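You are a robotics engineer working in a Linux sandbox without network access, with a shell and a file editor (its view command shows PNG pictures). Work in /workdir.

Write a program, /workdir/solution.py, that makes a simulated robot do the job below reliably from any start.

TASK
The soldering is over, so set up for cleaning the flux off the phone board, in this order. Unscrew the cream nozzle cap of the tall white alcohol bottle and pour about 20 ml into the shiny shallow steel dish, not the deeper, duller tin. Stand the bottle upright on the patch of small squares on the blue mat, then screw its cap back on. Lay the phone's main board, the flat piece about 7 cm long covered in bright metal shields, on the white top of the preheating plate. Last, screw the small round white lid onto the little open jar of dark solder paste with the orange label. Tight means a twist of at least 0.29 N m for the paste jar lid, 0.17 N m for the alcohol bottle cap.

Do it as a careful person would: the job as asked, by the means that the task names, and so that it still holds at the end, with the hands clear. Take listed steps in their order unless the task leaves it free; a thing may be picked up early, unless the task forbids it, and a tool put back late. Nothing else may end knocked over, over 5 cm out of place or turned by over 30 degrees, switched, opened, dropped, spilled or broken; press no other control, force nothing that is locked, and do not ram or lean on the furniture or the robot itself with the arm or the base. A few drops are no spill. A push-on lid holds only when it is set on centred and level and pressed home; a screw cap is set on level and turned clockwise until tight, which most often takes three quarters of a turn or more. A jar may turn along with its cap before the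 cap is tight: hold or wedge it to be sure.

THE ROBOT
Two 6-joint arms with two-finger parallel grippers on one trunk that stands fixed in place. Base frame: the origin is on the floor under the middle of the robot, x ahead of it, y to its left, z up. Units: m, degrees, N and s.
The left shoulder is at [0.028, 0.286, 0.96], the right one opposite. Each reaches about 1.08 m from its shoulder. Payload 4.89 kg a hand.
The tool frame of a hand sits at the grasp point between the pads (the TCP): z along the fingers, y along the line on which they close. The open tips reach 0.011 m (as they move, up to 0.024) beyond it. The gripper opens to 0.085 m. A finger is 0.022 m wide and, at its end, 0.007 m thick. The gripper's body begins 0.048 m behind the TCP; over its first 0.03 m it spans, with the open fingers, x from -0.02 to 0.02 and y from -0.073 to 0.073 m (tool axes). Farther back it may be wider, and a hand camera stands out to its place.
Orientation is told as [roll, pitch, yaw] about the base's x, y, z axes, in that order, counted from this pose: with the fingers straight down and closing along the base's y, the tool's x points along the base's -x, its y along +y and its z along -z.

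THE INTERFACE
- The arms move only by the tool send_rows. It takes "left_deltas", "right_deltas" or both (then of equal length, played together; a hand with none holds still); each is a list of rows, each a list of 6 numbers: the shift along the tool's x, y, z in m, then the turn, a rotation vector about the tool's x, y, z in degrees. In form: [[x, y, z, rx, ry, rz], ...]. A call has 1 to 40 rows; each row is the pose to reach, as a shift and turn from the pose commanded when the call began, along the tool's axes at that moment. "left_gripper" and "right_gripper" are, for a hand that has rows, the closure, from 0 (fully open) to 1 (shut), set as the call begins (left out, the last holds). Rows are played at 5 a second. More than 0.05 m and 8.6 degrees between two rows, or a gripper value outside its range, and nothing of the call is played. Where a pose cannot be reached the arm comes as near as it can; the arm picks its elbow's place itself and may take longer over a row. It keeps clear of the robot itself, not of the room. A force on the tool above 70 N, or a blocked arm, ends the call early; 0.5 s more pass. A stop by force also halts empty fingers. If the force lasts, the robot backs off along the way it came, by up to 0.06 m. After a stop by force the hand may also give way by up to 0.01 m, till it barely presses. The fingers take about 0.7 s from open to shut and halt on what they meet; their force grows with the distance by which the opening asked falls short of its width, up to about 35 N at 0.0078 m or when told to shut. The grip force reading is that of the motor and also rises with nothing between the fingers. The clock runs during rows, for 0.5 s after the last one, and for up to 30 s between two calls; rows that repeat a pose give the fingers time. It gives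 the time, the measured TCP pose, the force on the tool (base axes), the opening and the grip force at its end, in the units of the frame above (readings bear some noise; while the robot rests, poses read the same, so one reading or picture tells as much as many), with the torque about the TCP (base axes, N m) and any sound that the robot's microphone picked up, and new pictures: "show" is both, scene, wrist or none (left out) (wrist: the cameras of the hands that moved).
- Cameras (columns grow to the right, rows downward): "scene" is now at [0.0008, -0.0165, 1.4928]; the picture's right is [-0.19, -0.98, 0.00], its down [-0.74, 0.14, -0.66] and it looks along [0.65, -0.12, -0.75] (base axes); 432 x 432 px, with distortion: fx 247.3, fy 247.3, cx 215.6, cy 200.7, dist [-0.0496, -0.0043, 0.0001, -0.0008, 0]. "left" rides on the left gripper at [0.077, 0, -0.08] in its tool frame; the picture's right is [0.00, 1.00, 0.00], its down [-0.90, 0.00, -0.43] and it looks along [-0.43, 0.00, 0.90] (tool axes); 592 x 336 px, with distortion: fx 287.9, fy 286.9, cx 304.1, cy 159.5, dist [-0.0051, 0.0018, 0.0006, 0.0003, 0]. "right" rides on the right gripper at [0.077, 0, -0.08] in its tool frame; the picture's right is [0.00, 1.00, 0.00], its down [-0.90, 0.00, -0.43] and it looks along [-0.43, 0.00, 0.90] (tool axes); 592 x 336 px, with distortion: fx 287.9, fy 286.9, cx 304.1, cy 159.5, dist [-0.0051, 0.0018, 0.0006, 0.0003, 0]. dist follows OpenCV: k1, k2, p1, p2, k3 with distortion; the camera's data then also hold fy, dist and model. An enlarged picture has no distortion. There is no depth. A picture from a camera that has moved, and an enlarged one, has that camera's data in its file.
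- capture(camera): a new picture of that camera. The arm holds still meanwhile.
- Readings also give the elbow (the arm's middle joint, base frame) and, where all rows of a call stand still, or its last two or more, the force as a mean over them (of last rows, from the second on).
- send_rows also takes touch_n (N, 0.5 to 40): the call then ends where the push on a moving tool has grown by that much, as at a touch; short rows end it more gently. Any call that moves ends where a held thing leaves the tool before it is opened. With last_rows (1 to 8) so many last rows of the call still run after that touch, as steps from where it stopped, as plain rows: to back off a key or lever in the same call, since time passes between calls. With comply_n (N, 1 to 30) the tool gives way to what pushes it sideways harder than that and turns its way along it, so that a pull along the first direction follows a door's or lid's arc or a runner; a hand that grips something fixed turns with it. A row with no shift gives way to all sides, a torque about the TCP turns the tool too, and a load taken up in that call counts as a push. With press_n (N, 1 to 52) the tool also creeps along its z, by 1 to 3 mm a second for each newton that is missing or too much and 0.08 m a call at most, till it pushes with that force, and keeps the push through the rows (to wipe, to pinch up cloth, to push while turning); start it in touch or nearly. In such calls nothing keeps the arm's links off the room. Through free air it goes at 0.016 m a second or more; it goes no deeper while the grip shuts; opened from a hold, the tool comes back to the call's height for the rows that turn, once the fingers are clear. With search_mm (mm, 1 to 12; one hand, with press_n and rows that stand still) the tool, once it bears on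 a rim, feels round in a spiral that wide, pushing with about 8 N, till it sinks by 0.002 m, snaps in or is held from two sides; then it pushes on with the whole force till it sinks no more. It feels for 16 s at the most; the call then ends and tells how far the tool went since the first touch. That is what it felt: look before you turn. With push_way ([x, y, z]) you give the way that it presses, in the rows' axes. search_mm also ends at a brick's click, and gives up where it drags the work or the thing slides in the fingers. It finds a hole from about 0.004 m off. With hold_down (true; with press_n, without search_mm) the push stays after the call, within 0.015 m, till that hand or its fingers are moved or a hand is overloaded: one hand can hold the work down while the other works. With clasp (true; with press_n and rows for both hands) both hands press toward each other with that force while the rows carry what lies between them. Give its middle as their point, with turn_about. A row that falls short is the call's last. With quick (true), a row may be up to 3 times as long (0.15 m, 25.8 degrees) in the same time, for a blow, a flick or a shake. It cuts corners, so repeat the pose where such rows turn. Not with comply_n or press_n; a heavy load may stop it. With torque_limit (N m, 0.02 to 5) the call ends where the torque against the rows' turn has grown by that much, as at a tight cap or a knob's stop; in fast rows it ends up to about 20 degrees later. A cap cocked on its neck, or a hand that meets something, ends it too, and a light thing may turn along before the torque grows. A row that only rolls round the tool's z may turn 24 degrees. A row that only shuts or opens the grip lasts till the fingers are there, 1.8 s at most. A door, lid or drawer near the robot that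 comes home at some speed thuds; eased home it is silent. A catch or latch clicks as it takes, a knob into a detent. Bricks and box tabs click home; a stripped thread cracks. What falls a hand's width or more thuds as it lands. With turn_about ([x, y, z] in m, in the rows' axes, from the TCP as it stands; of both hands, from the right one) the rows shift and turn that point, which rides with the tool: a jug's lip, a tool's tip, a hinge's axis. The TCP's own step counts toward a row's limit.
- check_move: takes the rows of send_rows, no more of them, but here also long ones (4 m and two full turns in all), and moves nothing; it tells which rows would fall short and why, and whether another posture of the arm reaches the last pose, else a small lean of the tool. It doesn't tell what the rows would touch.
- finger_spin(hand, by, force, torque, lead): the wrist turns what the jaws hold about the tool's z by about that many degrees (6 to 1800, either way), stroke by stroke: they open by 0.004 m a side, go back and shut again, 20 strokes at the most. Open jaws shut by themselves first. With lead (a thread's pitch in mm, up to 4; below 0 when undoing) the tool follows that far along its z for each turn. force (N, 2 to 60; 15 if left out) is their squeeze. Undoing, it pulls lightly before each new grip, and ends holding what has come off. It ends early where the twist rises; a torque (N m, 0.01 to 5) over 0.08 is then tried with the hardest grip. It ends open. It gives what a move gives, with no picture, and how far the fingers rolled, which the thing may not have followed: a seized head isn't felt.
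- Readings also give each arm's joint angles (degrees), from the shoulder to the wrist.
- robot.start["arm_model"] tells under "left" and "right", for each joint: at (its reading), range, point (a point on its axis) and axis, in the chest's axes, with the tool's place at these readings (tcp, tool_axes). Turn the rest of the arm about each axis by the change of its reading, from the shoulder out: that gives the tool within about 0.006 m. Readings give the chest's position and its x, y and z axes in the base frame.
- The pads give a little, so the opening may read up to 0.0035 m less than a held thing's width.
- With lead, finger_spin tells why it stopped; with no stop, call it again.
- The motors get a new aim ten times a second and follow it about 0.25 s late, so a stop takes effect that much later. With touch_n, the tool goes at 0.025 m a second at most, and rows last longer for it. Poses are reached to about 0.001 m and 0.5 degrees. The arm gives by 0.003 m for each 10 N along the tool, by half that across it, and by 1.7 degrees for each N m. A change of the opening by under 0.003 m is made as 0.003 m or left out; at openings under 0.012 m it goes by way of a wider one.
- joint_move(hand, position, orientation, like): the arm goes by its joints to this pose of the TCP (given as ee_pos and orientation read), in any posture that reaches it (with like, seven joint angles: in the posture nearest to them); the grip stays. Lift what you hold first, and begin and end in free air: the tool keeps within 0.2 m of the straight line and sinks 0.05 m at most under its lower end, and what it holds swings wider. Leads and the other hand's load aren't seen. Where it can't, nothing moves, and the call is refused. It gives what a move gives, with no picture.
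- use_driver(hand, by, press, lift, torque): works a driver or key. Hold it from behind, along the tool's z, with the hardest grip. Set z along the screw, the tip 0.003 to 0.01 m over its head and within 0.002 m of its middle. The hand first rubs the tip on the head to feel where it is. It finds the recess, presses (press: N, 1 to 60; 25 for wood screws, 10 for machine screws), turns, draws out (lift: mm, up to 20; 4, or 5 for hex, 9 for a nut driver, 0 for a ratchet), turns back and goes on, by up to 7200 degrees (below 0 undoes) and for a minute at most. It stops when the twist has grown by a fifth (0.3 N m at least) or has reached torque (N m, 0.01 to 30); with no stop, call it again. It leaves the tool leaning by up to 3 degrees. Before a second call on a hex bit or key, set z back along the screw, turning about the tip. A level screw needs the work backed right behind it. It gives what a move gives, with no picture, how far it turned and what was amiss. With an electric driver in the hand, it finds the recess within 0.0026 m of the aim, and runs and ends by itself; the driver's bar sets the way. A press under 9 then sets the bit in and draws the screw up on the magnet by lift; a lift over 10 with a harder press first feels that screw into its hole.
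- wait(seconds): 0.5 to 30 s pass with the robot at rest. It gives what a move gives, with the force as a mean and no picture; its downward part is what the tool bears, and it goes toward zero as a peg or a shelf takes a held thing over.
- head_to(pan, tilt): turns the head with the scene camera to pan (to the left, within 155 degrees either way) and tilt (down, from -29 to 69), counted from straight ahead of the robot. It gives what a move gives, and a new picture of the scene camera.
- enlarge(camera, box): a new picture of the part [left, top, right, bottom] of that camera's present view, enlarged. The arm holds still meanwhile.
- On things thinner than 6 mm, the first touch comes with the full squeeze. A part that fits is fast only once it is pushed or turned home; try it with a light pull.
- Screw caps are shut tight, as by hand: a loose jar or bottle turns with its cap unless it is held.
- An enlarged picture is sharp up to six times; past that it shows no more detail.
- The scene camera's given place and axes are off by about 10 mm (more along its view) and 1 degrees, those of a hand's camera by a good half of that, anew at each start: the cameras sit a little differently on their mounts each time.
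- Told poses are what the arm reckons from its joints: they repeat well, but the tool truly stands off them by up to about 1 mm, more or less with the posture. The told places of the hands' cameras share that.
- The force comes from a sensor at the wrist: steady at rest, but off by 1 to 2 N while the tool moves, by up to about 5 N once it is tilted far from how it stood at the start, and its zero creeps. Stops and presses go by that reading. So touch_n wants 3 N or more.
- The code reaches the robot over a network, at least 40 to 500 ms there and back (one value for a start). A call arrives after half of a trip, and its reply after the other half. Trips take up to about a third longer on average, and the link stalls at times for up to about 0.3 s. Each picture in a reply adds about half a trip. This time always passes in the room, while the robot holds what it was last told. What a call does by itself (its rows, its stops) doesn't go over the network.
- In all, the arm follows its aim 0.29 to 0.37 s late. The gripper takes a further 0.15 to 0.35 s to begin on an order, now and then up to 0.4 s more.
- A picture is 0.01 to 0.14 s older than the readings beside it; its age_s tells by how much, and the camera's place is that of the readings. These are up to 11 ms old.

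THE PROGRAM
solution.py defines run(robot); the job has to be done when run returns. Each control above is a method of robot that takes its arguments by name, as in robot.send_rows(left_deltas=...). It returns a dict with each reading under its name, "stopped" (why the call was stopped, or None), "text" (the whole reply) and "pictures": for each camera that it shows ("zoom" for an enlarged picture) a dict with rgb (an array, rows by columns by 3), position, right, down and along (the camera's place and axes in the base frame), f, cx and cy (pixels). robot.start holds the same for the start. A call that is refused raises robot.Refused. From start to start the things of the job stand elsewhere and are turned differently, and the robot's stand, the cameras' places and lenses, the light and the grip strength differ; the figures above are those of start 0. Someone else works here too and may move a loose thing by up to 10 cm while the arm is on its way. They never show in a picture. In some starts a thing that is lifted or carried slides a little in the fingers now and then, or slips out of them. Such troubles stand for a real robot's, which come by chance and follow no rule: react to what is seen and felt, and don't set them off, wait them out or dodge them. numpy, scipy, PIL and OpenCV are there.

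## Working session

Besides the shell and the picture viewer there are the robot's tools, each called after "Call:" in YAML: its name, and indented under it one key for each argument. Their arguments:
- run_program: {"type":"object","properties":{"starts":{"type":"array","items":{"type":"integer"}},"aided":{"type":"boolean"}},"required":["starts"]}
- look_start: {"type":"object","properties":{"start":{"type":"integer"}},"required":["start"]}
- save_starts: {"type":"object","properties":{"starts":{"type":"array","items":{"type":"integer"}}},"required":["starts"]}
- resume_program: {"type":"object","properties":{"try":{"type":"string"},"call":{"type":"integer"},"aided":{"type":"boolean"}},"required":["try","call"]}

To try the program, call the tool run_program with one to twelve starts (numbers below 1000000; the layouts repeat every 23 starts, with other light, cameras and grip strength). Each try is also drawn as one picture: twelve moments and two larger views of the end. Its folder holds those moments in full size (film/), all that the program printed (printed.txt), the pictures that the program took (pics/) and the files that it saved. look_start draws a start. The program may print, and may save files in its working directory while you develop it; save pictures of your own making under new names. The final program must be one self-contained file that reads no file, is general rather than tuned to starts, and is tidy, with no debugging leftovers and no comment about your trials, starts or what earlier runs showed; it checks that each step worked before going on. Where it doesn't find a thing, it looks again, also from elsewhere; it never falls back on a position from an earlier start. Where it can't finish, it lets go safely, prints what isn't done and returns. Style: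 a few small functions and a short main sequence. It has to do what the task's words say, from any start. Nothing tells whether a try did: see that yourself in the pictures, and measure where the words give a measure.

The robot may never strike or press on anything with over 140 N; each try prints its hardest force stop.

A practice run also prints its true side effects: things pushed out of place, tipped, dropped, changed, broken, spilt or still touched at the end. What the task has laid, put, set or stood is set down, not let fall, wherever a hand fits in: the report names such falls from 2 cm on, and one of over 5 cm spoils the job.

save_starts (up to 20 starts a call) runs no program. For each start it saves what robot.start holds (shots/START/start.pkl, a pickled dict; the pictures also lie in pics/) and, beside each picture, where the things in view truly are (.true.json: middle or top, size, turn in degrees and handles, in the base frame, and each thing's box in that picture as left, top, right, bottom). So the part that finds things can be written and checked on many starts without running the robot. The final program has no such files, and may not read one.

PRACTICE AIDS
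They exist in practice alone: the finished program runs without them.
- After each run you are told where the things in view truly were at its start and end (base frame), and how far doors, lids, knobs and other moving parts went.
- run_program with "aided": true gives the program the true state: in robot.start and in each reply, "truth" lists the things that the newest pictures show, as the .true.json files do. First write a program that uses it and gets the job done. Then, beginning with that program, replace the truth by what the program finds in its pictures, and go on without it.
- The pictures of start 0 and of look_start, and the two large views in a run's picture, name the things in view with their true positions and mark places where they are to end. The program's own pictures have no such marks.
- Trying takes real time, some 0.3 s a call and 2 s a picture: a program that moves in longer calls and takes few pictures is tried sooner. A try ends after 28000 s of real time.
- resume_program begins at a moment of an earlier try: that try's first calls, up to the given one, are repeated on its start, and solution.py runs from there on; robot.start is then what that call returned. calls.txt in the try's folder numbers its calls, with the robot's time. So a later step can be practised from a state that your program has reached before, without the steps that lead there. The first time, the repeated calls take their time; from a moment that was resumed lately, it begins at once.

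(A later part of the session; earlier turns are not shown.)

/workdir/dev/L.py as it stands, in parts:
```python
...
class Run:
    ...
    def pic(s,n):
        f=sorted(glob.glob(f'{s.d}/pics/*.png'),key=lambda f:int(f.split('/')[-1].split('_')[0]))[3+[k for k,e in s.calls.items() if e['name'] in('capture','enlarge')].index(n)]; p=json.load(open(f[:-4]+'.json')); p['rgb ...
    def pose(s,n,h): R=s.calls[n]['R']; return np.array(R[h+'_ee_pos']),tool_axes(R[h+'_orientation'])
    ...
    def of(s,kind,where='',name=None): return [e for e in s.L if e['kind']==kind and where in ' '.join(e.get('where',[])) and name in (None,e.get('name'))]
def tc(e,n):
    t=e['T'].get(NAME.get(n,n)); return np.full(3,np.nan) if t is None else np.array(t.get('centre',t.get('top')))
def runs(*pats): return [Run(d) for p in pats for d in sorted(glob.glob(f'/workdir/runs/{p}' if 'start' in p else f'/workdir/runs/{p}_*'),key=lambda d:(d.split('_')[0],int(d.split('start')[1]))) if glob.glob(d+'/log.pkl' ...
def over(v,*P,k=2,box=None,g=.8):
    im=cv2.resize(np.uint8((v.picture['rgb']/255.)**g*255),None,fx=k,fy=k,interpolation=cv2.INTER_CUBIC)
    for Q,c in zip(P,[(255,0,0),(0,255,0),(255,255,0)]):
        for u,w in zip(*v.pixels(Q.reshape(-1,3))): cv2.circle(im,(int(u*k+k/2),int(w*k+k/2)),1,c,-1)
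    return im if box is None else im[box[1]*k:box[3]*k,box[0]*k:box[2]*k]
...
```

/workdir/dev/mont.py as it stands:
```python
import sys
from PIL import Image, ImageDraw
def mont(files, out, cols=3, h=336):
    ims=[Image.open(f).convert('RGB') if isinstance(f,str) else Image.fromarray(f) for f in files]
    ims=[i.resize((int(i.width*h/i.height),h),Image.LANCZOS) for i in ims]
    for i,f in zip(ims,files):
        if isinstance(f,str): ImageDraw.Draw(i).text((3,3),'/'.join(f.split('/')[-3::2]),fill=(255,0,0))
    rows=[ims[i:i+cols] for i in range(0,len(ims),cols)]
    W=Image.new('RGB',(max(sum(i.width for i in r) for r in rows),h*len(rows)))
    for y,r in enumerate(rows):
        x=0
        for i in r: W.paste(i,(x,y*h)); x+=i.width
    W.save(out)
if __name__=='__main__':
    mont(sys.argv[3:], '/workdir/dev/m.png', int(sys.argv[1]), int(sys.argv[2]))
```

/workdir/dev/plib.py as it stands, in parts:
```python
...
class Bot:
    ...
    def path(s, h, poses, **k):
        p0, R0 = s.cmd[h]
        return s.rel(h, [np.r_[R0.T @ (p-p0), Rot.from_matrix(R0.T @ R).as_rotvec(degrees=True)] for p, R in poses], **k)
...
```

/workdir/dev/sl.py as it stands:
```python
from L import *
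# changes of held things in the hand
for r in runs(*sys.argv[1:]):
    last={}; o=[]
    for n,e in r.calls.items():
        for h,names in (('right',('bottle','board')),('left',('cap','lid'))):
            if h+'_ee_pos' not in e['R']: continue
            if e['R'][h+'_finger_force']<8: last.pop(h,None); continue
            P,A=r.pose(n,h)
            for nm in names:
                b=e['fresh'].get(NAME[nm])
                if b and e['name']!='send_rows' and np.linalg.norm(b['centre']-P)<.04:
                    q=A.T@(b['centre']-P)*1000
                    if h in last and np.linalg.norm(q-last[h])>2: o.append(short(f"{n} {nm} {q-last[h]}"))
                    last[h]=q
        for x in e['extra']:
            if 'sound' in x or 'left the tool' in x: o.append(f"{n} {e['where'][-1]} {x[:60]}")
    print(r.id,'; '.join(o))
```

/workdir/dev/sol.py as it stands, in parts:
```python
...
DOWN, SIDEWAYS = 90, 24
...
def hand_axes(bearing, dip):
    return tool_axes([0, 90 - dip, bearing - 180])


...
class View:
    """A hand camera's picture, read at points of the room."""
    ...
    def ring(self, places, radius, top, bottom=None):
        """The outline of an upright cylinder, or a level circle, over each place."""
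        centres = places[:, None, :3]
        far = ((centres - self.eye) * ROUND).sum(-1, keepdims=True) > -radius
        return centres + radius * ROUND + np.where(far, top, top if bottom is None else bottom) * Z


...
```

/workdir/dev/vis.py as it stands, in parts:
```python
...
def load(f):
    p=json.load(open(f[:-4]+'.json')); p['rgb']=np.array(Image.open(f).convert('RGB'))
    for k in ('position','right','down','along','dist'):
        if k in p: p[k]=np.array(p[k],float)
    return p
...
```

Call:
run_program:
  starts: [3,21,14,18,15,5,6,7,10,11,13,16]
  aided: true

```text
start 3: the program ran to its end; ended at 245 s after 137 calls; force stops 0; side effects: alcohol bottle tipped; alcohol bottle/cap tipped; alcohol bottle is still touched; alcohol bottle/cap is still touched; picture: runs/027_start3/film.png
truly, at the start (base frame, m): alcohol bottle middle [0.635, -0.011, 0.803], turned 0.0 degrees; steel dipping dish middle [0.629, 0.08, 0.764], turned -127.0 degrees; mat screw grid top [0.549, 0.174, 0.753], turned -90.0 degrees; phone main board middle [0.475, -0.062, 0.751], turned 124.0 degrees; preheating plate top top [0.805, -0.06, 0.829], turned -90.0 degrees; solder paste jar middle [0.425, 0.165, 0.769], turned 52.0 degrees; phone battery middle [0.567, 0.32, 0.76], turned -91.0 degrees; opened phone middle [0.579, 0.318, 0.757], turned -91.0 degrees; flex cable middle [0.583, 0.389, 0.755], turned -90.0 degrees; flux syringe middle [0.512, 0.378, 0.762], turned 118.0 degrees; vibration motor middle [0.631, 0.357, 0.754], turned -90.0 degrees; marker pen cap middle [0.653, 0.322, 0.757], turned -1.0 degrees; coin motor middle [0.616, 0.405, 0.754], turned -90.0 degrees; proximity sensor middle [0.634, 0.387, 0.754], turned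 -90.0 degrees; charging board middle [0.577, 0.414, 0.754], turned -90.0 degrees; earpiece speaker middle [0.504, 0.348, 0.754], turned -89.0 degrees
truly, at the end (base frame, m): alcohol bottle middle [0.631, 0.02, 0.843], turned 4.0 degrees; steel dipping dish middle [0.629, 0.08, 0.764], turned -127.0 degrees; mat screw grid top [0.549, 0.174, 0.753], turned -90.0 degrees; phone main board middle [0.475, -0.062, 0.751], turned 124.0 degrees; solder paste jar middle [0.425, 0.165, 0.769], turned 52.0 degrees; alcohol bottle cap middle [0.551, 0.268, 0.836], turned -163.0 degrees; paste jar lid middle [0.52, 0.24, 0.757], turned -90.0 degrees; phone battery middle [0.567, 0.32, 0.76], turned -91.0 degrees; opened phone middle [0.579, 0.318, 0.757], turned -91.0 degrees; plastic pry pick middle [0.495, 0.3, 0.753], turned -90.0 degrees; stencil case middle [0.462, 0.3, 0.754], turned -90.0 degrees; marker pen middle [0.653, 0.272, 0.757], turned -1.0 degrees; flux syringe middle [0.512, 0.378, 0.762], turned 118.0 degrees; marker pen cap middle [0.653, 0.322, 0.757], turned -1.0 degrees; purple screwdriver middle [0.671, 0.303, 0.757], turned 2.0 degrees; plate temperature dial middle [0.72, -0.084, 0.779], turned to 0.0 degrees (shut 0.0, open 270.0)
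truly, parts that move: plate temperature dial turns from 0 (shut) to 270 (open) degrees: 0 at the start, 0 to 0 on the way, 0 at the end; preheating plate switch turns from 0 (shut) to 44 (open) degrees: -0 at the start, -0 to -0 on the way, -0 at the end; tweezers arm turns from 0 (shut) to 3 (open) degrees: -0 at the start, -0 to -0 on the way, -0 at the end
EXC Trouble('the bottle does not sit right in the fingers') ['pour:615', 'tip_bottle:577', 'bottle_foot:564', 'check:35']

start 21: the program ran to its end; ended at 187 s after 112 calls; force stops 0; side effects: alcohol bottle tipped; alcohol bottle/cap tipped; alcohol bottle is still touched; alcohol bottle/cap is still touched; picture: runs/027_start21/film.png
truly, at the start (base frame, m): alcohol bottle middle [0.519, -0.133, 0.803], turned -39.0 degrees; steel dipping dish middle [0.68, 0.01, 0.764], turned -10.0 degrees; mat screw grid top [0.599, 0.174, 0.753], turned -90.0 degrees; phone main board middle [0.585, -0.137, 0.751], turned 166.0 degrees; preheating plate top top [0.855, -0.06, 0.829], turned -90.0 degrees; solder paste jar middle [0.654, 0.229, 0.768], turned -141.0 degrees; alcohol bottle cap middle [0.519, -0.133, 0.865], turned -39.0 degrees; plastic pry pick middle [0.545, 0.3, 0.753], turned -90.0 degrees; flux syringe cap middle [0.529, 0.36, 0.762], turned 118.0 degrees; stencil case middle [0.512, 0.3, 0.754], turned -90.0 degrees; paste jar lid middle [0.57, 0.24, 0.757], turned -90.0 degrees; earpiece speaker middle [0.554, 0.348, 0.754], turned -89.0 degrees; grey screwdriver middle [0.528, 0.393, 0.761], turned 125.0 degrees; flux syringe middle [0.562, 0.378, 0.762], turned 118.0 degrees; phone battery middle [0.617, 0.32, 0.76], turned -91.0 degrees; opened phone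 middle [0.629, 0.318, 0.757], turned -91.0 degrees
truly, at the end (base frame, m): alcohol bottle middle [0.67, -0.047, 0.842], turned -22.0 degrees; steel dipping dish middle [0.68, 0.01, 0.764], turned -10.0 degrees; mat screw grid top [0.599, 0.174, 0.753], turned -90.0 degrees; phone main board middle [0.585, -0.137, 0.751], turned 166.0 degrees; solder paste jar middle [0.654, 0.229, 0.768], turned -141.0 degrees; alcohol bottle cap middle [0.626, 0.213, 0.835], turned -160.0 degrees; paste jar lid middle [0.57, 0.24, 0.757], turned -90.0 degrees; plate temperature dial middle [0.77, -0.084, 0.779], turned to 0.0 degrees (shut 0.0, open 270.0); opened phone middle [0.629, 0.318, 0.757], turned -91.0 degrees; phone battery middle [0.617, 0.32, 0.76], turned -91.0 degrees; plastic pry pick middle [0.545, 0.3, 0.753], turned -90.0 degrees; scrap tin middle [0.705, -0.16, 0.768], turned -90.0 degrees; preheating plate switch middle [0.767, -0.14, 0.775], turned to -0.0 degrees (shut 0.0, open 44.0); scrap shield middle [0.705, -0.174, 0.755], turned 0.0 degrees; stencil case middle [0.512, 0.3, 0.754], turned -90.0 degrees; iron stand middle [0.785, 0.265, 0.772], turned -90.0 degrees
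truly, parts that move: plate temperature dial turns from 0 (shut) to 270 (open) degrees: 0 at the start, 0 to 0 on the way, 0 at the end; preheating plate switch turns from 0 (shut) to 44 (open) degrees: -0 at the start, -0 to -0 on the way, -0 at the end; tweezers arm turns from 0 (shut) to 3 (open) degrees: -0 at the start, -0 to -0 on the way, -0 at the end
EXC Trouble('the bottle does not sit right in the fingers') ['pour:615', 'tip_bottle:577', 'bottle_foot:564', 'check:35']

start 14: the program ran to its end; ended at 501 s after 336 calls; force stops 0; side effects: paste jar was pushed out of place; paste jar/cap is still touched; scrap tin is still touched; picture: runs/027_start14/film.png
truly, at the start (base frame, m): alcohol bottle middle [0.382, -0.08, 0.803], turned 175.0 degrees; steel dipping dish middle [0.499, -0.215, 0.764], turned 19.0 degrees; mat screw grid top [0.499, 0.124, 0.753], turned -90.0 degrees; phone main board middle [0.491, -0.118, 0.751], turned -42.0 degrees; preheating plate top top [0.755, -0.11, 0.829], turned -90.0 degrees; solder paste jar middle [0.555, 0.186, 0.768], turned 95.0 degrees; scrap tin middle [0.605, -0.21, 0.768], turned -90.0 degrees; scrap shield middle [0.605, -0.224, 0.755], turned 0.0 degrees; scrap shield middle [0.593, -0.203, 0.755], turned -120.0 degrees; scrap shield middle [0.617, -0.203, 0.755], turned 120.0 degrees; preheating plate switch middle [0.667, -0.19, 0.775], turned to -0.0 degrees (shut 0.0, open 44.0); alcohol bottle cap middle [0.382, -0.08, 0.865], turned 175.0 degrees; plate temperature dial middle [0.67, -0.134, 0.779], turned to 0.0 degrees (shut 0.0, open 270.0); tweezers arm middle [0.627, 0.261, 0.757], turned to -0.0 degrees (shut 0.0, open 3.0); marker pen cap middle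 [0.603, 0.272, 0.757], turned -1.0 degrees; purple screwdriver middle [0.621, 0.253, 0.757], turned 2.0 degrees
truly, at the end (base frame, m): alcohol bottle middle [0.508, 0.107, 0.806], turned 166.0 degrees; steel dipping dish middle [0.499, -0.215, 0.764], turned 19.0 degrees; mat screw grid top [0.499, 0.124, 0.753], turned -90.0 degrees; phone main board middle [0.746, -0.109, 0.83], turned 92.0 degrees; preheating plate top top [0.755, -0.11, 0.829], turned -90.0 degrees; solder paste jar middle [0.605, 0.196, 0.808], turned 143.0 degrees; paste jar lid middle [0.605, 0.196, 0.823], turned 157.0 degrees; marker pen middle [0.603, 0.222, 0.757], turned -1.0 degrees; iron stand middle [0.685, 0.215, 0.772], turned -90.0 degrees; tweezers arm middle [0.627, 0.261, 0.757], turned to -0.0 degrees (shut 0.0, open 3.0); purple screwdriver middle [0.621, 0.253, 0.757], turned 2.0 degrees; marker pen cap middle [0.603, 0.272, 0.757], turned -1.0 degrees; opened phone middle [0.529, 0.268, 0.757], turned -91.0 degrees; alcohol bottle cap middle [0.508, 0.107, 0.868], turned -98.0 degrees; phone battery middle [0.517, 0.27, 0.76], turned -91.0 degrees; vibration motor middle [0.581, 0.307, 0.754], turned -90.0 degrees
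truly, parts that move: preheating plate switch turns from 0 (shut) to 44 (open) degrees: -0 at the start, -0 to -0 on the way, -0 at the end; plate temperature dial turns from 0 (shut) to 270 (open) degrees: 0 at the start, 0 to 0 on the way, 0 at the end; tweezers arm turns from 0 (shut) to 3 (open) degrees: -0 at the start, -0 to -0 on the way, -0 at the end
EXC Trouble('the right arm fell short') ['close_jar:787', 'tighten_lid:769', 'move:368', '<genexpr>:368', 'follow:359', 'play:313', 'check:35']

start 18: the program ran to its end; ended at 201 s after 118 calls; force stops 0; side effects: alcohol bottle tipped; alcohol bottle/cap tipped; alcohol bottle is still touched; alcohol bottle/cap is still touched; picture: runs/027_start18/film.png
truly, at the start (base frame, m): alcohol bottle middle [0.405, -0.159, 0.803], turned -44.0 degrees; steel dipping dish middle [0.568, -0.058, 0.764], turned 68.0 degrees; mat screw grid top [0.499, 0.124, 0.753], turned -90.0 degrees; phone main board middle [0.476, -0.023, 0.751], turned 20.0 degrees; preheating plate top top [0.755, -0.11, 0.829], turned -90.0 degrees; solder paste jar middle [0.543, 0.184, 0.768], turned -131.0 degrees; scrap tin middle [0.605, -0.21, 0.768], turned -90.0 degrees; preheating plate switch middle [0.667, -0.19, 0.775], turned to -0.0 degrees (shut 0.0, open 44.0); scrap shield middle [0.605, -0.224, 0.755], turned 0.0 degrees; paste jar lid middle [0.47, 0.19, 0.757], turned -90.0 degrees; scrap shield middle [0.617, -0.203, 0.755], turned 120.0 degrees; scrap shield middle [0.593, -0.203, 0.755], turned -120.0 degrees; marker pen middle [0.603, 0.222, 0.757], turned -1.0 degrees; alcohol bottle cap middle [0.405, -0.159, 0.865], turned -44.0 degrees; phone battery middle [0.517, 0.27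, 0.76], turned -91.0 degrees; opened phone middle [0.529, 0.268, 0.757], turned -91.0 degrees
truly, at the end (base frame, m): alcohol bottle middle [0.554, -0.098, 0.855], turned -41.0 degrees; steel dipping dish middle [0.568, -0.058, 0.764], turned 68.0 degrees; mat screw grid top [0.499, 0.124, 0.753], turned -90.0 degrees; phone main board middle [0.476, -0.023, 0.751], turned 20.0 degrees; preheating plate top top [0.755, -0.11, 0.829], turned -90.0 degrees; solder paste jar middle [0.543, 0.184, 0.768], turned -131.0 degrees; alcohol bottle cap middle [0.529, 0.146, 0.835], turned 79.0 degrees; paste jar lid middle [0.47, 0.19, 0.757], turned -90.0 degrees; opened phone middle [0.529, 0.268, 0.757], turned -91.0 degrees; phone battery middle [0.517, 0.27, 0.76], turned -91.0 degrees; plate temperature dial middle [0.67, -0.134, 0.779], turned to 0.0 degrees (shut 0.0, open 270.0); plastic pry pick middle [0.445, 0.25, 0.753], turned -90.0 degrees; scrap tin middle [0.605, -0.21, 0.768], turned -90.0 degrees; preheating plate switch middle [0.667, -0.19, 0.775], turned to -0.0 degrees (shut 0.0, open 44.0); stencil case middle [0.412, 0.25, 0.754], turned -90.0 degrees; scrap shield middle [0.605, -0.224, 0.755], turned 0.0 degrees
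truly, parts that move: preheating plate switch turns from 0 (shut) to 44 (open) degrees: -0 at the start, -0 to -0 on the way, -0 at the end; tweezers arm turns from 0 (shut) to 3 (open) degrees: -0 at the start, -0 to -0 on the way, -0 at the end; plate temperature dial turns from 0 (shut) to 270 (open) degrees: 0 at the start, 0 to 0 on the way, 0 at the end
EXC Trouble('the bottle does not sit right in the fingers') ['pour:615', 'tip_bottle:577', 'bottle_foot:564', 'check:35']

start 15: the program ran to its end; ended at 602 s after 359 calls; force stops 0; side effects: none; picture: runs/027_start15/film.png
truly, at the start (base frame, m): alcohol bottle middle [0.578, -0.015, 0.803], turned -161.0 degrees; steel dipping dish middle [0.663, -0.046, 0.764], turned 110.0 degrees; mat screw grid top [0.549, 0.174, 0.753], turned -90.0 degrees; phone main board middle [0.435, 0.076, 0.751], turned -170.0 degrees; preheating plate top top [0.805, -0.06, 0.829], turned -90.0 degrees; solder paste jar middle [0.542, 0.167, 0.768], turned 31.0 degrees; alcohol bottle cap middle [0.578, -0.015, 0.865], turned -161.0 degrees; scrap tin middle [0.655, -0.16, 0.768], turned -90.0 degrees; scrap shield middle [0.643, -0.153, 0.755], turned -120.0 degrees; preheating plate switch middle [0.717, -0.14, 0.775], turned to -0.0 degrees (shut 0.0, open 44.0); scrap shield middle [0.655, -0.174, 0.755], turned 0.0 degrees; scrap shield middle [0.667, -0.153, 0.755], turned 120.0 degrees; plate temperature dial middle [0.72, -0.084, 0.779], turned to 0.0 degrees (shut 0.0, open 270.0); preheating plate middle [0.804, -0.06, 0.789], turned -90.0 degrees; marker pen middle [0.653, 0.272, 0.757], turned -1.0 degrees; marker pen cap middle [0.653, 0.322, 0.757], turned -1.0 degrees
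truly, at the end (base frame, m): alcohol bottle middle [0.606, 0.156, 0.806], turned -145.0 degrees; steel dipping dish middle [0.663, -0.046, 0.764], turned 110.0 degrees; mat screw grid top [0.549, 0.174, 0.753], turned -90.0 degrees; phone main board middle [0.796, -0.06, 0.83], turned 90.0 degrees; preheating plate top top [0.805, -0.06, 0.829], turned -90.0 degrees; solder paste jar middle [0.541, 0.167, 0.768], turned -15.0 degrees; flux syringe middle [0.512, 0.378, 0.762], turned 118.0 degrees; grey screwdriver middle [0.479, 0.393, 0.761], turned 125.0 degrees; phone battery middle [0.567, 0.32, 0.76], turned -91.0 degrees; flex cable middle [0.583, 0.389, 0.755], turned -90.0 degrees; opened phone middle [0.579, 0.318, 0.757], turned -91.0 degrees; alcohol bottle cap middle [0.606, 0.156, 0.869], turned -36.0 degrees; plastic pry pick middle [0.495, 0.3, 0.753], turned -90.0 degrees; toothbrush middle [0.475, 0.467, 0.758], turned 129.0 degrees; crumpled tissue middle [0.55, 0.49, 0.76]; stencil case middle [0.462, 0.3, 0.754], turned -90.0 degrees
truly, parts that move: preheating plate switch turns from 0 (shut) to 44 (open) degrees: -0 at the start, -0 to -0 on the way, -0 at the end; plate temperature dial turns from 0 (shut) to 270 (open) degrees: 0 at the start, 0 to 0 on the way, 0 at the end; tweezers arm turns from 0 (shut) to 3 (open) degrees: -0 at the start, -0 to -0 on the way, -0 at the end

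start 5: the program ran to its end; ended at 610 s after 365 calls; force stops 0; side effects: none; picture: runs/027_start5/film.png
truly, at the start (base frame, m): alcohol bottle middle [0.433, -0.089, 0.803], turned -21.0 degrees; steel dipping dish middle [0.611, -0.041, 0.764], turned -105.0 degrees; mat screw grid top [0.549, 0.124, 0.753], turned -90.0 degrees; phone main board middle [0.489, -0.151, 0.751], turned -43.0 degrees; preheating plate top top [0.805, -0.11, 0.829], turned -90.0 degrees; solder paste jar middle [0.592, 0.14, 0.768], turned 8.0 degrees; paste jar lid middle [0.52, 0.19, 0.757], turned -90.0 degrees; phone battery middle [0.567, 0.27, 0.76], turned -91.0 degrees; plastic pry pick middle [0.495, 0.25, 0.753], turned -90.0 degrees; preheating plate switch middle [0.717, -0.19, 0.775], turned to -0.0 degrees (shut 0.0, open 44.0); stencil case middle [0.462, 0.25, 0.754], turned -90.0 degrees; opened phone middle [0.579, 0.268, 0.757], turned -91.0 degrees; flux syringe cap middle [0.479, 0.31, 0.762], turned 118.0 degrees; earpiece speaker middle [0.504, 0.298, 0.754], turned -89.0 degrees; scrap tin middle [0.655, -0.21, 0.768], turned -90.0 degrees; flux syringe middle [0.512, 0.328, 0.762], turned 118.0 degrees
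truly, at the end (base frame, m): alcohol bottle middle [0.487, 0.103, 0.806], turned -21.0 degrees; steel dipping dish middle [0.611, -0.041, 0.764], turned -105.0 degrees; mat screw grid top [0.549, 0.124, 0.753], turned -90.0 degrees; phone main board middle [0.802, -0.107, 0.83], turned 92.0 degrees; preheating plate top top [0.805, -0.11, 0.829], turned -90.0 degrees; solder paste jar middle [0.593, 0.141, 0.768], turned -45.0 degrees; flux syringe middle [0.512, 0.328, 0.762], turned 118.0 degrees; used wick piece middle [0.501, 0.386, 0.753], turned -90.0 degrees; grey screwdriver middle [0.479, 0.343, 0.761], turned 125.0 degrees; crumpled tissue middle [0.55, 0.44, 0.76]; toothbrush middle [0.475, 0.417, 0.758], turned 129.0 degrees; flux syringe cap middle [0.479, 0.31, 0.762], turned 118.0 degrees; charging board middle [0.577, 0.364, 0.754], turned -90.0 degrees; flex cable middle [0.583, 0.339, 0.755], turned -90.0 degrees; earpiece speaker middle [0.504, 0.298, 0.754], turned -89.0 degrees; phone battery middle [0.567, 0.27, 0.76], turned -91.0 degrees
truly, parts that move: preheating plate switch turns from 0 (shut) to 44 (open) degrees: -0 at the start, -0 to -0 on the way, -0 at the end; plate temperature dial turns from 0 (shut) to 270 (open) degrees: 0 at the start, 0 to 0 on the way, 0 at the end; tweezers arm turns from 0 (shut) to 3 (open) degrees: -0 at the start, -0 to -0 on the way, -0 at the end

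start 6: the program ran to its end; ended at 177 s after 115 calls; force stops 0; side effects: alcohol bottle tipped; alcohol bottle/cap tipped; alcohol bottle is still touched; alcohol bottle/cap is still touched; picture: runs/027_start6/film.png
truly, at the start (base frame, m): alcohol bottle middle [0.53, 0.085, 0.803], turned 5.0 degrees; steel dipping dish middle [0.639, 0.078, 0.764], turned -107.0 degrees; mat screw grid top [0.549, 0.174, 0.753], turned -90.0 degrees; phone main board middle [0.589, -0.022, 0.751], turned 110.0 degrees; preheating plate top top [0.805, -0.06, 0.829], turned -90.0 degrees; solder paste jar middle [0.537, 0.187, 0.768], turned -155.0 degrees; alcohol bottle cap middle [0.53, 0.085, 0.865], turned 5.0 degrees; paste jar lid middle [0.52, 0.24, 0.757], turned -90.0 degrees; phone battery middle [0.567, 0.32, 0.76], turned -91.0 degrees; opened phone middle [0.579, 0.318, 0.757], turned -91.0 degrees; plastic pry pick middle [0.495, 0.3, 0.753], turned -90.0 degrees; earpiece speaker middle [0.504, 0.348, 0.754], turned -89.0 degrees; flux syringe cap middle [0.479, 0.36, 0.762], turned 118.0 degrees; stencil case middle [0.462, 0.3, 0.754], turned -90.0 degrees; flux syringe middle [0.512, 0.378, 0.762], turned 118.0 degrees; marker pen middle [0.653, 0.272, 0.757], turned -1.0 degrees
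truly, at the end (base frame, m): alcohol bottle middle [0.638, 0.019, 0.845], turned -1.0 degrees; steel dipping dish middle [0.639, 0.078, 0.764], turned -107.0 degrees; mat screw grid top [0.549, 0.174, 0.753], turned -90.0 degrees; phone main board middle [0.589, -0.022, 0.751], turned 110.0 degrees; solder paste jar middle [0.537, 0.187, 0.768], turned -155.0 degrees; alcohol bottle cap middle [0.563, 0.266, 0.834], turned -178.0 degrees; phone battery middle [0.567, 0.32, 0.76], turned -91.0 degrees; paste jar lid middle [0.52, 0.24, 0.757], turned -90.0 degrees; opened phone middle [0.579, 0.318, 0.757], turned -91.0 degrees; plastic pry pick middle [0.495, 0.3, 0.753], turned -90.0 degrees; marker pen middle [0.653, 0.272, 0.757], turned -1.0 degrees; marker pen cap middle [0.653, 0.322, 0.757], turned -1.0 degrees; stencil case middle [0.462, 0.3, 0.754], turned -90.0 degrees; flux syringe middle [0.512, 0.378, 0.762], turned 118.0 degrees; purple screwdriver middle [0.671, 0.303, 0.757], turned 2.0 degrees; tweezers arm middle [0.677, 0.311, 0.757], turned to -0.0 degrees (shut 0.0, open 3.0)
truly, parts that move: plate temperature dial turns from 0 (shut) to 270 (open) degrees: 0 at the start, 0 to 0 on the way, 0 at the end; preheating plate switch turns from 0 (shut) to 44 (open) degrees: -0 at the start, -0 to -0 on the way, -0 at the end; tweezers arm turns from 0 (shut) to 3 (open) degrees: -0 at the start, -0 to -0 on the way, -0 at the end
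EXC Trouble('the bottle does not sit right in the fingers') ['pour:615', 'tip_bottle:577', 'bottle_foot:564', 'check:35']

start 7: the program ran to its end; ended at 582 s after 374 calls; force stops 0; side effects: none; picture: runs/027_start7/film.png
truly, at the start (base frame, m): alcohol bottle middle [0.427, 0.012, 0.803], turned 141.0 degrees; steel dipping dish middle [0.589, -0.084, 0.764], turned -170.0 degrees; mat screw grid top [0.499, 0.124, 0.753], turned -90.0 degrees; phone main board middle [0.515, -0.165, 0.751], turned 127.0 degrees; preheating plate top top [0.755, -0.11, 0.829], turned -90.0 degrees; solder paste jar middle [0.439, 0.128, 0.768], turned -176.0 degrees; alcohol bottle cap middle [0.427, 0.012, 0.865], turned 141.0 degrees; scrap tin middle [0.605, -0.21, 0.768], turned -90.0 degrees; paste jar lid middle [0.47, 0.19, 0.757], turned -90.0 degrees; marker pen middle [0.603, 0.222, 0.757], turned -1.0 degrees; scrap shield middle [0.593, -0.203, 0.755], turned -120.0 degrees; scrap shield middle [0.605, -0.224, 0.755], turned 0.0 degrees; preheating plate switch middle [0.667, -0.19, 0.775], turned to -0.0 degrees (shut 0.0, open 44.0); phone battery middle [0.517, 0.27, 0.76], turned -91.0 degrees; scrap shield middle [0.617, -0.203, 0.755], turned 120.0 degrees; opened phone middle [0.529, 0.268, 0.757], turned -91.0 degrees
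truly, at the end (base frame, m): alcohol bottle middle [0.553, 0.112, 0.806], turned 140.0 degrees; steel dipping dish middle [0.589, -0.084, 0.764], turned -170.0 degrees; mat screw grid top [0.499, 0.124, 0.753], turned -90.0 degrees; phone main board middle [0.746, -0.109, 0.83], turned 91.0 degrees; preheating plate top top [0.755, -0.11, 0.829], turned -90.0 degrees; solder paste jar middle [0.44, 0.128, 0.768], turned 133.0 degrees; steel spatula middle [0.508, 0.407, 0.755], turned 128.0 degrees; charging board middle [0.527, 0.364, 0.754], turned -90.0 degrees; crumpled tissue middle [0.5, 0.44, 0.76]; flux syringe middle [0.462, 0.328, 0.762], turned 118.0 degrees; flex cable middle [0.533, 0.339, 0.755], turned -90.0 degrees; toothbrush middle [0.425, 0.417, 0.758], turned 129.0 degrees; shield plate middle [0.607, 0.403, 0.754], turned -90.0 degrees; flux syringe cap middle [0.429, 0.31, 0.762], turned 118.0 degrees; vibration motor middle [0.581, 0.307, 0.754], turned -90.0 degrees; phone battery middle [0.517, 0.27, 0.76], turned -91.0 degrees
truly, parts that move: preheating plate switch turns from 0 (shut) to 44 (open) degrees: -0 at the start, -0 to -0 on the way, -0 at the end; tweezers arm turns from 0 (shut) to 3 (open) degrees: -0 at the start, -0 to -0 on the way, -0 at the end; plate temperature dial turns from 0 (shut) to 270 (open) degrees: 0 at the start, 0 to 0 on the way, 0 at the end

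start 10: the program ran to its end; ended at 602 s after 359 calls; force stops 0; side effects: none; picture: runs/027_start10/film.png
truly, at the start (base frame, m): alcohol bottle middle [0.38, -0.072, 0.803], turned 25.0 degrees; steel dipping dish middle [0.563, -0.102, 0.764], turned -120.0 degrees; mat screw grid top [0.499, 0.074, 0.753], turned -90.0 degrees; phone main board middle [0.514, -0.246, 0.751], turned -146.0 degrees; preheating plate top top [0.755, -0.16, 0.829], turned -90.0 degrees; solder paste jar middle [0.55, 0.094, 0.768], turned -33.0 degrees; preheating plate switch middle [0.667, -0.24, 0.775], turned to -0.0 degrees (shut 0.0, open 44.0); scrap tin middle [0.605, -0.26, 0.768], turned -90.0 degrees; scrap shield middle [0.605, -0.274, 0.755], turned 0.0 degrees; scrap shield middle [0.617, -0.253, 0.755], turned 120.0 degrees; scrap shield middle [0.593, -0.253, 0.755], turned -120.0 degrees; plate temperature dial middle [0.67, -0.184, 0.779], turned to 0.0 degrees (shut 0.0, open 270.0); preheating plate middle [0.754, -0.16, 0.789], turned -90.0 degrees; marker pen middle [0.603, 0.172, 0.757], turned -1.0 degrees; paste jar lid middle [0.47, 0.14, 0.757], turned -90.0 degrees; phone battery middle [0.517, 0.22, 0.76], turned -91.0 degrees
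truly, at the end (base frame, m): alcohol bottle middle [0.44, 0.056, 0.806], turned 14.0 degrees; steel dipping dish middle [0.563, -0.102, 0.764], turned -120.0 degrees; mat screw grid top [0.499, 0.074, 0.753], turned -90.0 degrees; phone main board middle [0.751, -0.162, 0.83], turned 91.0 degrees; preheating plate top top [0.755, -0.16, 0.829], turned -90.0 degrees; solder paste jar middle [0.551, 0.094, 0.768], turned -86.0 degrees; focus knob middle [0.561, 0.624, 0.965], turned to -0.2 degrees (shut -300.0, open 300.0); crumpled tissue middle [0.5, 0.39, 0.76]; steel spatula middle [0.508, 0.357, 0.755], turned 128.0 degrees; charging board middle [0.527, 0.314, 0.754], turned -90.0 degrees; loudspeaker module middle [0.596, 0.392, 0.754], turned -90.0 degrees; toothbrush middle [0.425, 0.367, 0.758], turned 129.0 degrees; coin motor middle [0.566, 0.305, 0.754], turned -90.0 degrees; used wick piece middle [0.451, 0.336, 0.753], turned -90.0 degrees; flex cable middle [0.533, 0.289, 0.755], turned -90.0 degrees; shield plate middle [0.607, 0.353, 0.754], turned -90.0 degrees
truly, parts that move: preheating plate switch turns from 0 (shut) to 44 (open) degrees: -0 at the start, -0 to -0 on the way, -0 at the end; plate temperature dial turns from 0 (shut) to 270 (open) degrees: 0 at the start, 0 to 0 on the way, 0 at the end; focus knob turns from -300 (shut) to 300 (open) degrees: -0.2 at the start, -0.2 to -0.2 on the way, -0.2 at the end; tweezers arm turns from 0 (shut) to 3 (open) degrees: -0 at the start, -0 to -0 on the way, -0 at the end

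start 11: the program ran to its end; ended at 709 s after 371 calls; force stops 0; side effects: none; picture: runs/027_start11/film.png
truly, at the start (base frame, m): alcohol bottle middle [0.498, -0.178, 0.803], turned 121.0 degrees; steel dipping dish middle [0.66, -0.07, 0.764], turned 79.0 degrees; mat screw grid top [0.549, 0.124, 0.753], turned -90.0 degrees; phone main board middle [0.572, -0.192, 0.751], turned 62.0 degrees; preheating plate top top [0.805, -0.11, 0.829], turned -90.0 degrees; solder paste jar middle [0.426, 0.127, 0.769], turned 35.0 degrees; alcohol bottle cap middle [0.498, -0.178, 0.865], turned 121.0 degrees; paste jar lid middle [0.52, 0.19, 0.757], turned -90.0 degrees; phone battery middle [0.567, 0.27, 0.76], turned -91.0 degrees; plastic pry pick middle [0.495, 0.25, 0.753], turned -90.0 degrees; opened phone middle [0.579, 0.268, 0.757], turned -91.0 degrees; stencil case middle [0.462, 0.25, 0.754], turned -90.0 degrees; marker pen middle [0.653, 0.222, 0.757], turned -1.0 degrees; earpiece speaker middle [0.504, 0.298, 0.754], turned -89.0 degrees; flux syringe cap middle [0.479, 0.31, 0.762], turned 118.0 degrees; flux syringe middle [0.512, 0.328, 0.762], turned 118.0 degrees
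truly, at the end (base frame, m): alcohol bottle middle [0.594, 0.11, 0.806], turned 132.0 degrees; steel dipping dish middle [0.66, -0.07, 0.764], turned 79.0 degrees; mat screw grid top [0.549, 0.124, 0.753], turned -90.0 degrees; phone main board middle [0.801, -0.11, 0.83], turned 91.0 degrees; preheating plate top top [0.805, -0.11, 0.829], turned -90.0 degrees; solder paste jar middle [0.424, 0.127, 0.769], turned -45.0 degrees; flux syringe middle [0.512, 0.328, 0.762], turned 118.0 degrees; crumpled tissue middle [0.55, 0.44, 0.76]; toothbrush middle [0.475, 0.417, 0.758], turned 129.0 degrees; grey screwdriver middle [0.478, 0.343, 0.761], turned 125.0 degrees; flux syringe cap middle [0.479, 0.31, 0.762], turned 118.0 degrees; flex cable middle [0.583, 0.339, 0.755], turned -90.0 degrees; earpiece speaker middle [0.504, 0.298, 0.754], turned -89.0 degrees; phone battery middle [0.567, 0.27, 0.76], turned -91.0 degrees; opened phone middle [0.579, 0.268, 0.757], turned -91.0 degrees; vibration motor middle [0.631, 0.307, 0.754], turned -90.0 degrees
truly, parts that move: plate temperature dial turns from 0 (shut) to 270 (open) degrees: 0 at the start, 0 to 0 on the way, 0 at the end; preheating plate switch turns from 0 (shut) to 44 (open) degrees: -0 at the start, -0 to -0 on the way, -0 at the end; tweezers arm turns from 0 (shut) to 3 (open) degrees: -0 at the start, -0 to -0 on the way, -0 at the end; focus knob turns from -300 (shut) to 300 (open) degrees: -0.2 at the start, -0.2 to -0.2 on the way, -0.2 at the end

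start 13: the program ran to its end; ended at 647 s after 372 calls; force stops 0; side effects: none; picture: runs/027_start13/film.png
truly, at the start (base frame, m): alcohol bottle middle [0.527, -0.062, 0.803], turned -173.0 degrees; steel dipping dish middle [0.693, -0.05, 0.764], turned -1.0 degrees; mat screw grid top [0.599, 0.174, 0.753], turned -90.0 degrees; phone main board middle [0.53, 0.013, 0.751], turned -113.0 degrees; preheating plate top top [0.855, -0.06, 0.829], turned -90.0 degrees; solder paste jar middle [0.588, 0.149, 0.768], turned -17.0 degrees; marker pen middle [0.703, 0.272, 0.757], turned -1.0 degrees; alcohol bottle cap middle [0.527, -0.062, 0.865], turned -173.0 degrees; marker pen cap middle [0.703, 0.322, 0.757], turned -1.0 degrees; tweezers arm middle [0.727, 0.311, 0.757], turned to -0.0 degrees (shut 0.0, open 3.0); purple screwdriver middle [0.721, 0.303, 0.757], turned 2.0 degrees; tweezers middle [0.727, 0.318, 0.754], turned -177.0 degrees; iron stand middle [0.785, 0.265, 0.772], turned -90.0 degrees; opened phone middle [0.629, 0.318, 0.757], turned -91.0 degrees; phone battery middle [0.617, 0.32, 0.76], turned -91.0 degrees; vibration motor middle [0.681, 0.357, 0.754], turned -90.0 degrees
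truly, at the end (base frame, m): alcohol bottle middle [0.66, 0.157, 0.806], turned -156.0 degrees; steel dipping dish middle [0.693, -0.05, 0.764], turned -1.0 degrees; mat screw grid top [0.599, 0.174, 0.753], turned -90.0 degrees; phone main board middle [0.846, -0.064, 0.83], turned 90.0 degrees; preheating plate top top [0.855, -0.06, 0.829], turned -90.0 degrees; solder paste jar middle [0.588, 0.148, 0.768], turned -75.0 degrees; grey screwdriver middle [0.529, 0.393, 0.761], turned 125.0 degrees; flux syringe middle [0.562, 0.378, 0.762], turned 118.0 degrees; earpiece speaker middle [0.554, 0.348, 0.754], turned -89.0 degrees; toothbrush middle [0.525, 0.467, 0.758], turned 129.0 degrees; stencil case middle [0.512, 0.3, 0.754], turned -90.0 degrees; plastic pry pick middle [0.545, 0.3, 0.753], turned -90.0 degrees; phone battery middle [0.617, 0.32, 0.76], turned -91.0 degrees; crumpled tissue middle [0.6, 0.49, 0.76]; opened phone middle [0.629, 0.318, 0.757], turned -91.0 degrees; alcohol bottle cap middle [0.66, 0.157, 0.868], turned -59.0 degrees
truly, parts that move: tweezers arm turns from 0 (shut) to 3 (open) degrees: -0 at the start, -0 to -0 on the way, -0 at the end; plate temperature dial turns from 0 (shut) to 270 (open) degrees: 0 at the start, 0 to 0 on the way, 0 at the end; preheating plate switch turns from 0 (shut) to 44 (open) degrees: -0 at the start, -0 to -0 on the way, -0 at the end

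start 16: the program ran to its end; ended at 185 s after 121 calls; force stops 0; side effects: alcohol bottle tipped; alcohol bottle/cap tipped; alcohol bottle is still touched; alcohol bottle/cap is still touched; picture: runs/027_start16/film.png
truly, at the start (base frame, m): alcohol bottle middle [0.54, 0.014, 0.803], turned -165.0 degrees; steel dipping dish middle [0.62, 0.029, 0.764], turned 76.0 degrees; mat screw grid top [0.549, 0.174, 0.753], turned -90.0 degrees; phone main board middle [0.45, 0.062, 0.751], turned 61.0 degrees; preheating plate top top [0.805, -0.06, 0.829], turned -90.0 degrees; solder paste jar middle [0.593, 0.179, 0.768], turned -56.0 degrees; vibration motor middle [0.631, 0.357, 0.754], turned -90.0 degrees; marker pen cap middle [0.653, 0.322, 0.757], turned -1.0 degrees; phone battery middle [0.567, 0.32, 0.76], turned -91.0 degrees; proximity sensor middle [0.634, 0.387, 0.754], turned -90.0 degrees; opened phone middle [0.579, 0.318, 0.757], turned -91.0 degrees; flex cable middle [0.583, 0.389, 0.755], turned -90.0 degrees; coin motor middle [0.616, 0.405, 0.754], turned -90.0 degrees; purple screwdriver middle [0.671, 0.303, 0.757], turned 2.0 degrees; tweezers arm middle [0.677, 0.311, 0.757], turned to -0.0 degrees (shut 0.0, open 3.0); solder mask vial middle [0.672, 0.408, 0.759], turned 1.0 degrees
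truly, at the end (base frame, m): alcohol bottle middle [0.615, -0.016, 0.843], turned -179.0 degrees; steel dipping dish middle [0.62, 0.029, 0.764], turned 76.0 degrees; mat screw grid top [0.549, 0.174, 0.753], turned -90.0 degrees; phone main board middle [0.45, 0.062, 0.751], turned 61.0 degrees; solder paste jar middle [0.593, 0.179, 0.768], turned -56.0 degrees; alcohol bottle cap middle [0.554, 0.225, 0.836], turned 7.0 degrees; paste jar lid middle [0.52, 0.24, 0.757], turned -90.0 degrees; phone battery middle [0.567, 0.32, 0.76], turned -91.0 degrees; opened phone middle [0.579, 0.318, 0.757], turned -91.0 degrees; plastic pry pick middle [0.495, 0.3, 0.753], turned -90.0 degrees; marker pen middle [0.653, 0.272, 0.757], turned -1.0 degrees; stencil case middle [0.462, 0.3, 0.754], turned -90.0 degrees; plate temperature dial middle [0.72, -0.084, 0.779], turned to 0.0 degrees (shut 0.0, open 270.0); purple screwdriver middle [0.671, 0.303, 0.757], turned 2.0 degrees; tweezers arm middle [0.677, 0.311, 0.757], turned to -0.0 degrees (shut 0.0, open 3.0); tweezers middle [0.677, 0.318, 0.754], turned -177.0 degrees
truly, parts that move: tweezers arm turns from 0 (shut) to 3 (open) degrees: -0 at the start, -0 to -0 on the way, -0 at the end; plate temperature dial turns from 0 (shut) to 270 (open) degrees: 0 at the start, 0 to 0 on the way, 0 at the end; preheating plate switch turns from 0 (shut) to 44 (open) degrees: -0 at the start, -0 to -0 on the way, -0 at the end
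EXC Trouble('the bottle does not sit right in the fingers') ['pour:615', 'tip_bottle:577', 'bottle_foot:564', 'check:35']
```

```bash
cd /workdir/dev; cat > ft.py <<'E'
from L import *
import os
up=hand_axes(0,SIDEWAYS)
def foot_views():
    if os.path.exists('ft.pkl'): return pickle.load(open('ft.pkl','rb'))
    D=[]
    for r in runs('027'):
        for e in r.of('call','bottle_foot'):
            n=e['n']; P,A=r.pose(n,'right'); S=max((s for s in r.of('search','bottle_foot') if s['n']==n),key=lambda s:s['score'])
            D.append(dict(id=r.id[9:],n=n,pic=r.pic(n),cal=r.cal['right'],true=up@A.T@(tc(e,'bottle')-P)-.053*Z,tilt=e['T']['alcohol bottle']['tilt'],found=S['found'],score=S['score']))
    pickle.dump(D,open('ft.pkl','wb')); return D
E
python - <<'E'
from ft import *
D=foot_views(); ims=[]
for k in dict.fromkeys(d['id'] for d in D):
    E=[d for d in D if d['id']==k]
    print(k,' '.join(f"{d['tilt']}:{d['score']*100:.0f}/{np.linalg.norm(d['found'][:3]-d['true'])*1000:.0f}" for d in E[:2]+E[3::3]))
    d=min(E,key=lambda d:d['score']); v=View(d['pic'],(np.zeros(3),up),*d['cal'])
    if k in('3','6','16','18','21','15'): ims.append(over(v,v.ring(d['true'][None],.009,.106)[:,::4],k=1,box=(190,70,420,300)))
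mont(ims,'m.png',6,230)
E
python sl.py 027; python L.py 027_start14 -5 0 | tail -5
```

```text
3 1:94/1 1:95/2 54:36/1
5 0:84/1 0:93/1 53:43/1 62:35/1 71:35/24 80:39/8 89:47/8 0:94/1
6 0:95/1 0:96/1 53:38/1 62:30/9
7 0:93/0 0:90/0 53:54/1 62:36/1 71:43/1 80:44/1 89:44/1 94:42/0
10 1:94/2 1:93/1 54:40/4 63:38/1 72:32/14 81:42/6 90:41/6 93:44/6
11 0:79/1 0:95/1 53:53/1 62:36/1 71:34/1 80:39/8 89:35/2 95:38/2
13 0:84/1 0:91/1 53:46/1 62:36/1 71:39/1 80:38/1 89:40/1 0:87/0
14 0:87/0 0:85/0 53:52/1 62:45/1 71:47/0 80:44/1 89:52/1 0:78/1
15 0:94/1 0:97/1 53:55/1 62:49/1 71:45/2 80:45/1 89:54/2 0:96/1
16 0:95/1 0:94/1 53:37/1 62:31/3 71:27/2
18 0:80/0 0:91/1 53:40/1 62:36/2
21 0:77/2 1:93/1 53:37/1
027_start3 
027_start5 144 cap [-1.8 -0.9 -0.6]
027_start6 
027_start7 234 play:308 stopped in row 1 (right hand): the held thing left the tool;
027_start10 
027_start11 
027_start13 
027_start14 
027_start15 169 cap [0. -0.1 -3.4]
027_start16 
027_start18 
027_start21 97 cap [-0.5 0.1 -2.9]
332 t495 close_jar:787 r [616.8 115.2 1040.] [-0.3 67.9 -82.3] F[1.6 3.1 0.6] Tz 0.27 w55.2/0.0 
333 t497 close_jar:787 r [616.7 115.2 824.9] [ 0. 68.1 -82.] F[1.2 2.3 1.5] Tz 0.22 w55.2/0.0 
334 t497 close_jar:787 look r [616.7 115.2 824.9] [ 0. 68.1 -82.] F[1.2 2.3 1.5] Tz 0.22 w55.2/0.0 
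335 t499 close_jar:787 r [610.3 183.6 809.5] [ 2.1 68.1 -80.1] F[1.2 1.8 0.3] Tz 0.2 w55.2/0.0 
336 t501 close_jar:787 l [605.1 195.3 843.8] [ 0.2 -0.1 -42.] F[0. -0.5 -0.2] Tz -0.01 w36.0/45.2 {seconds: 1} 
```

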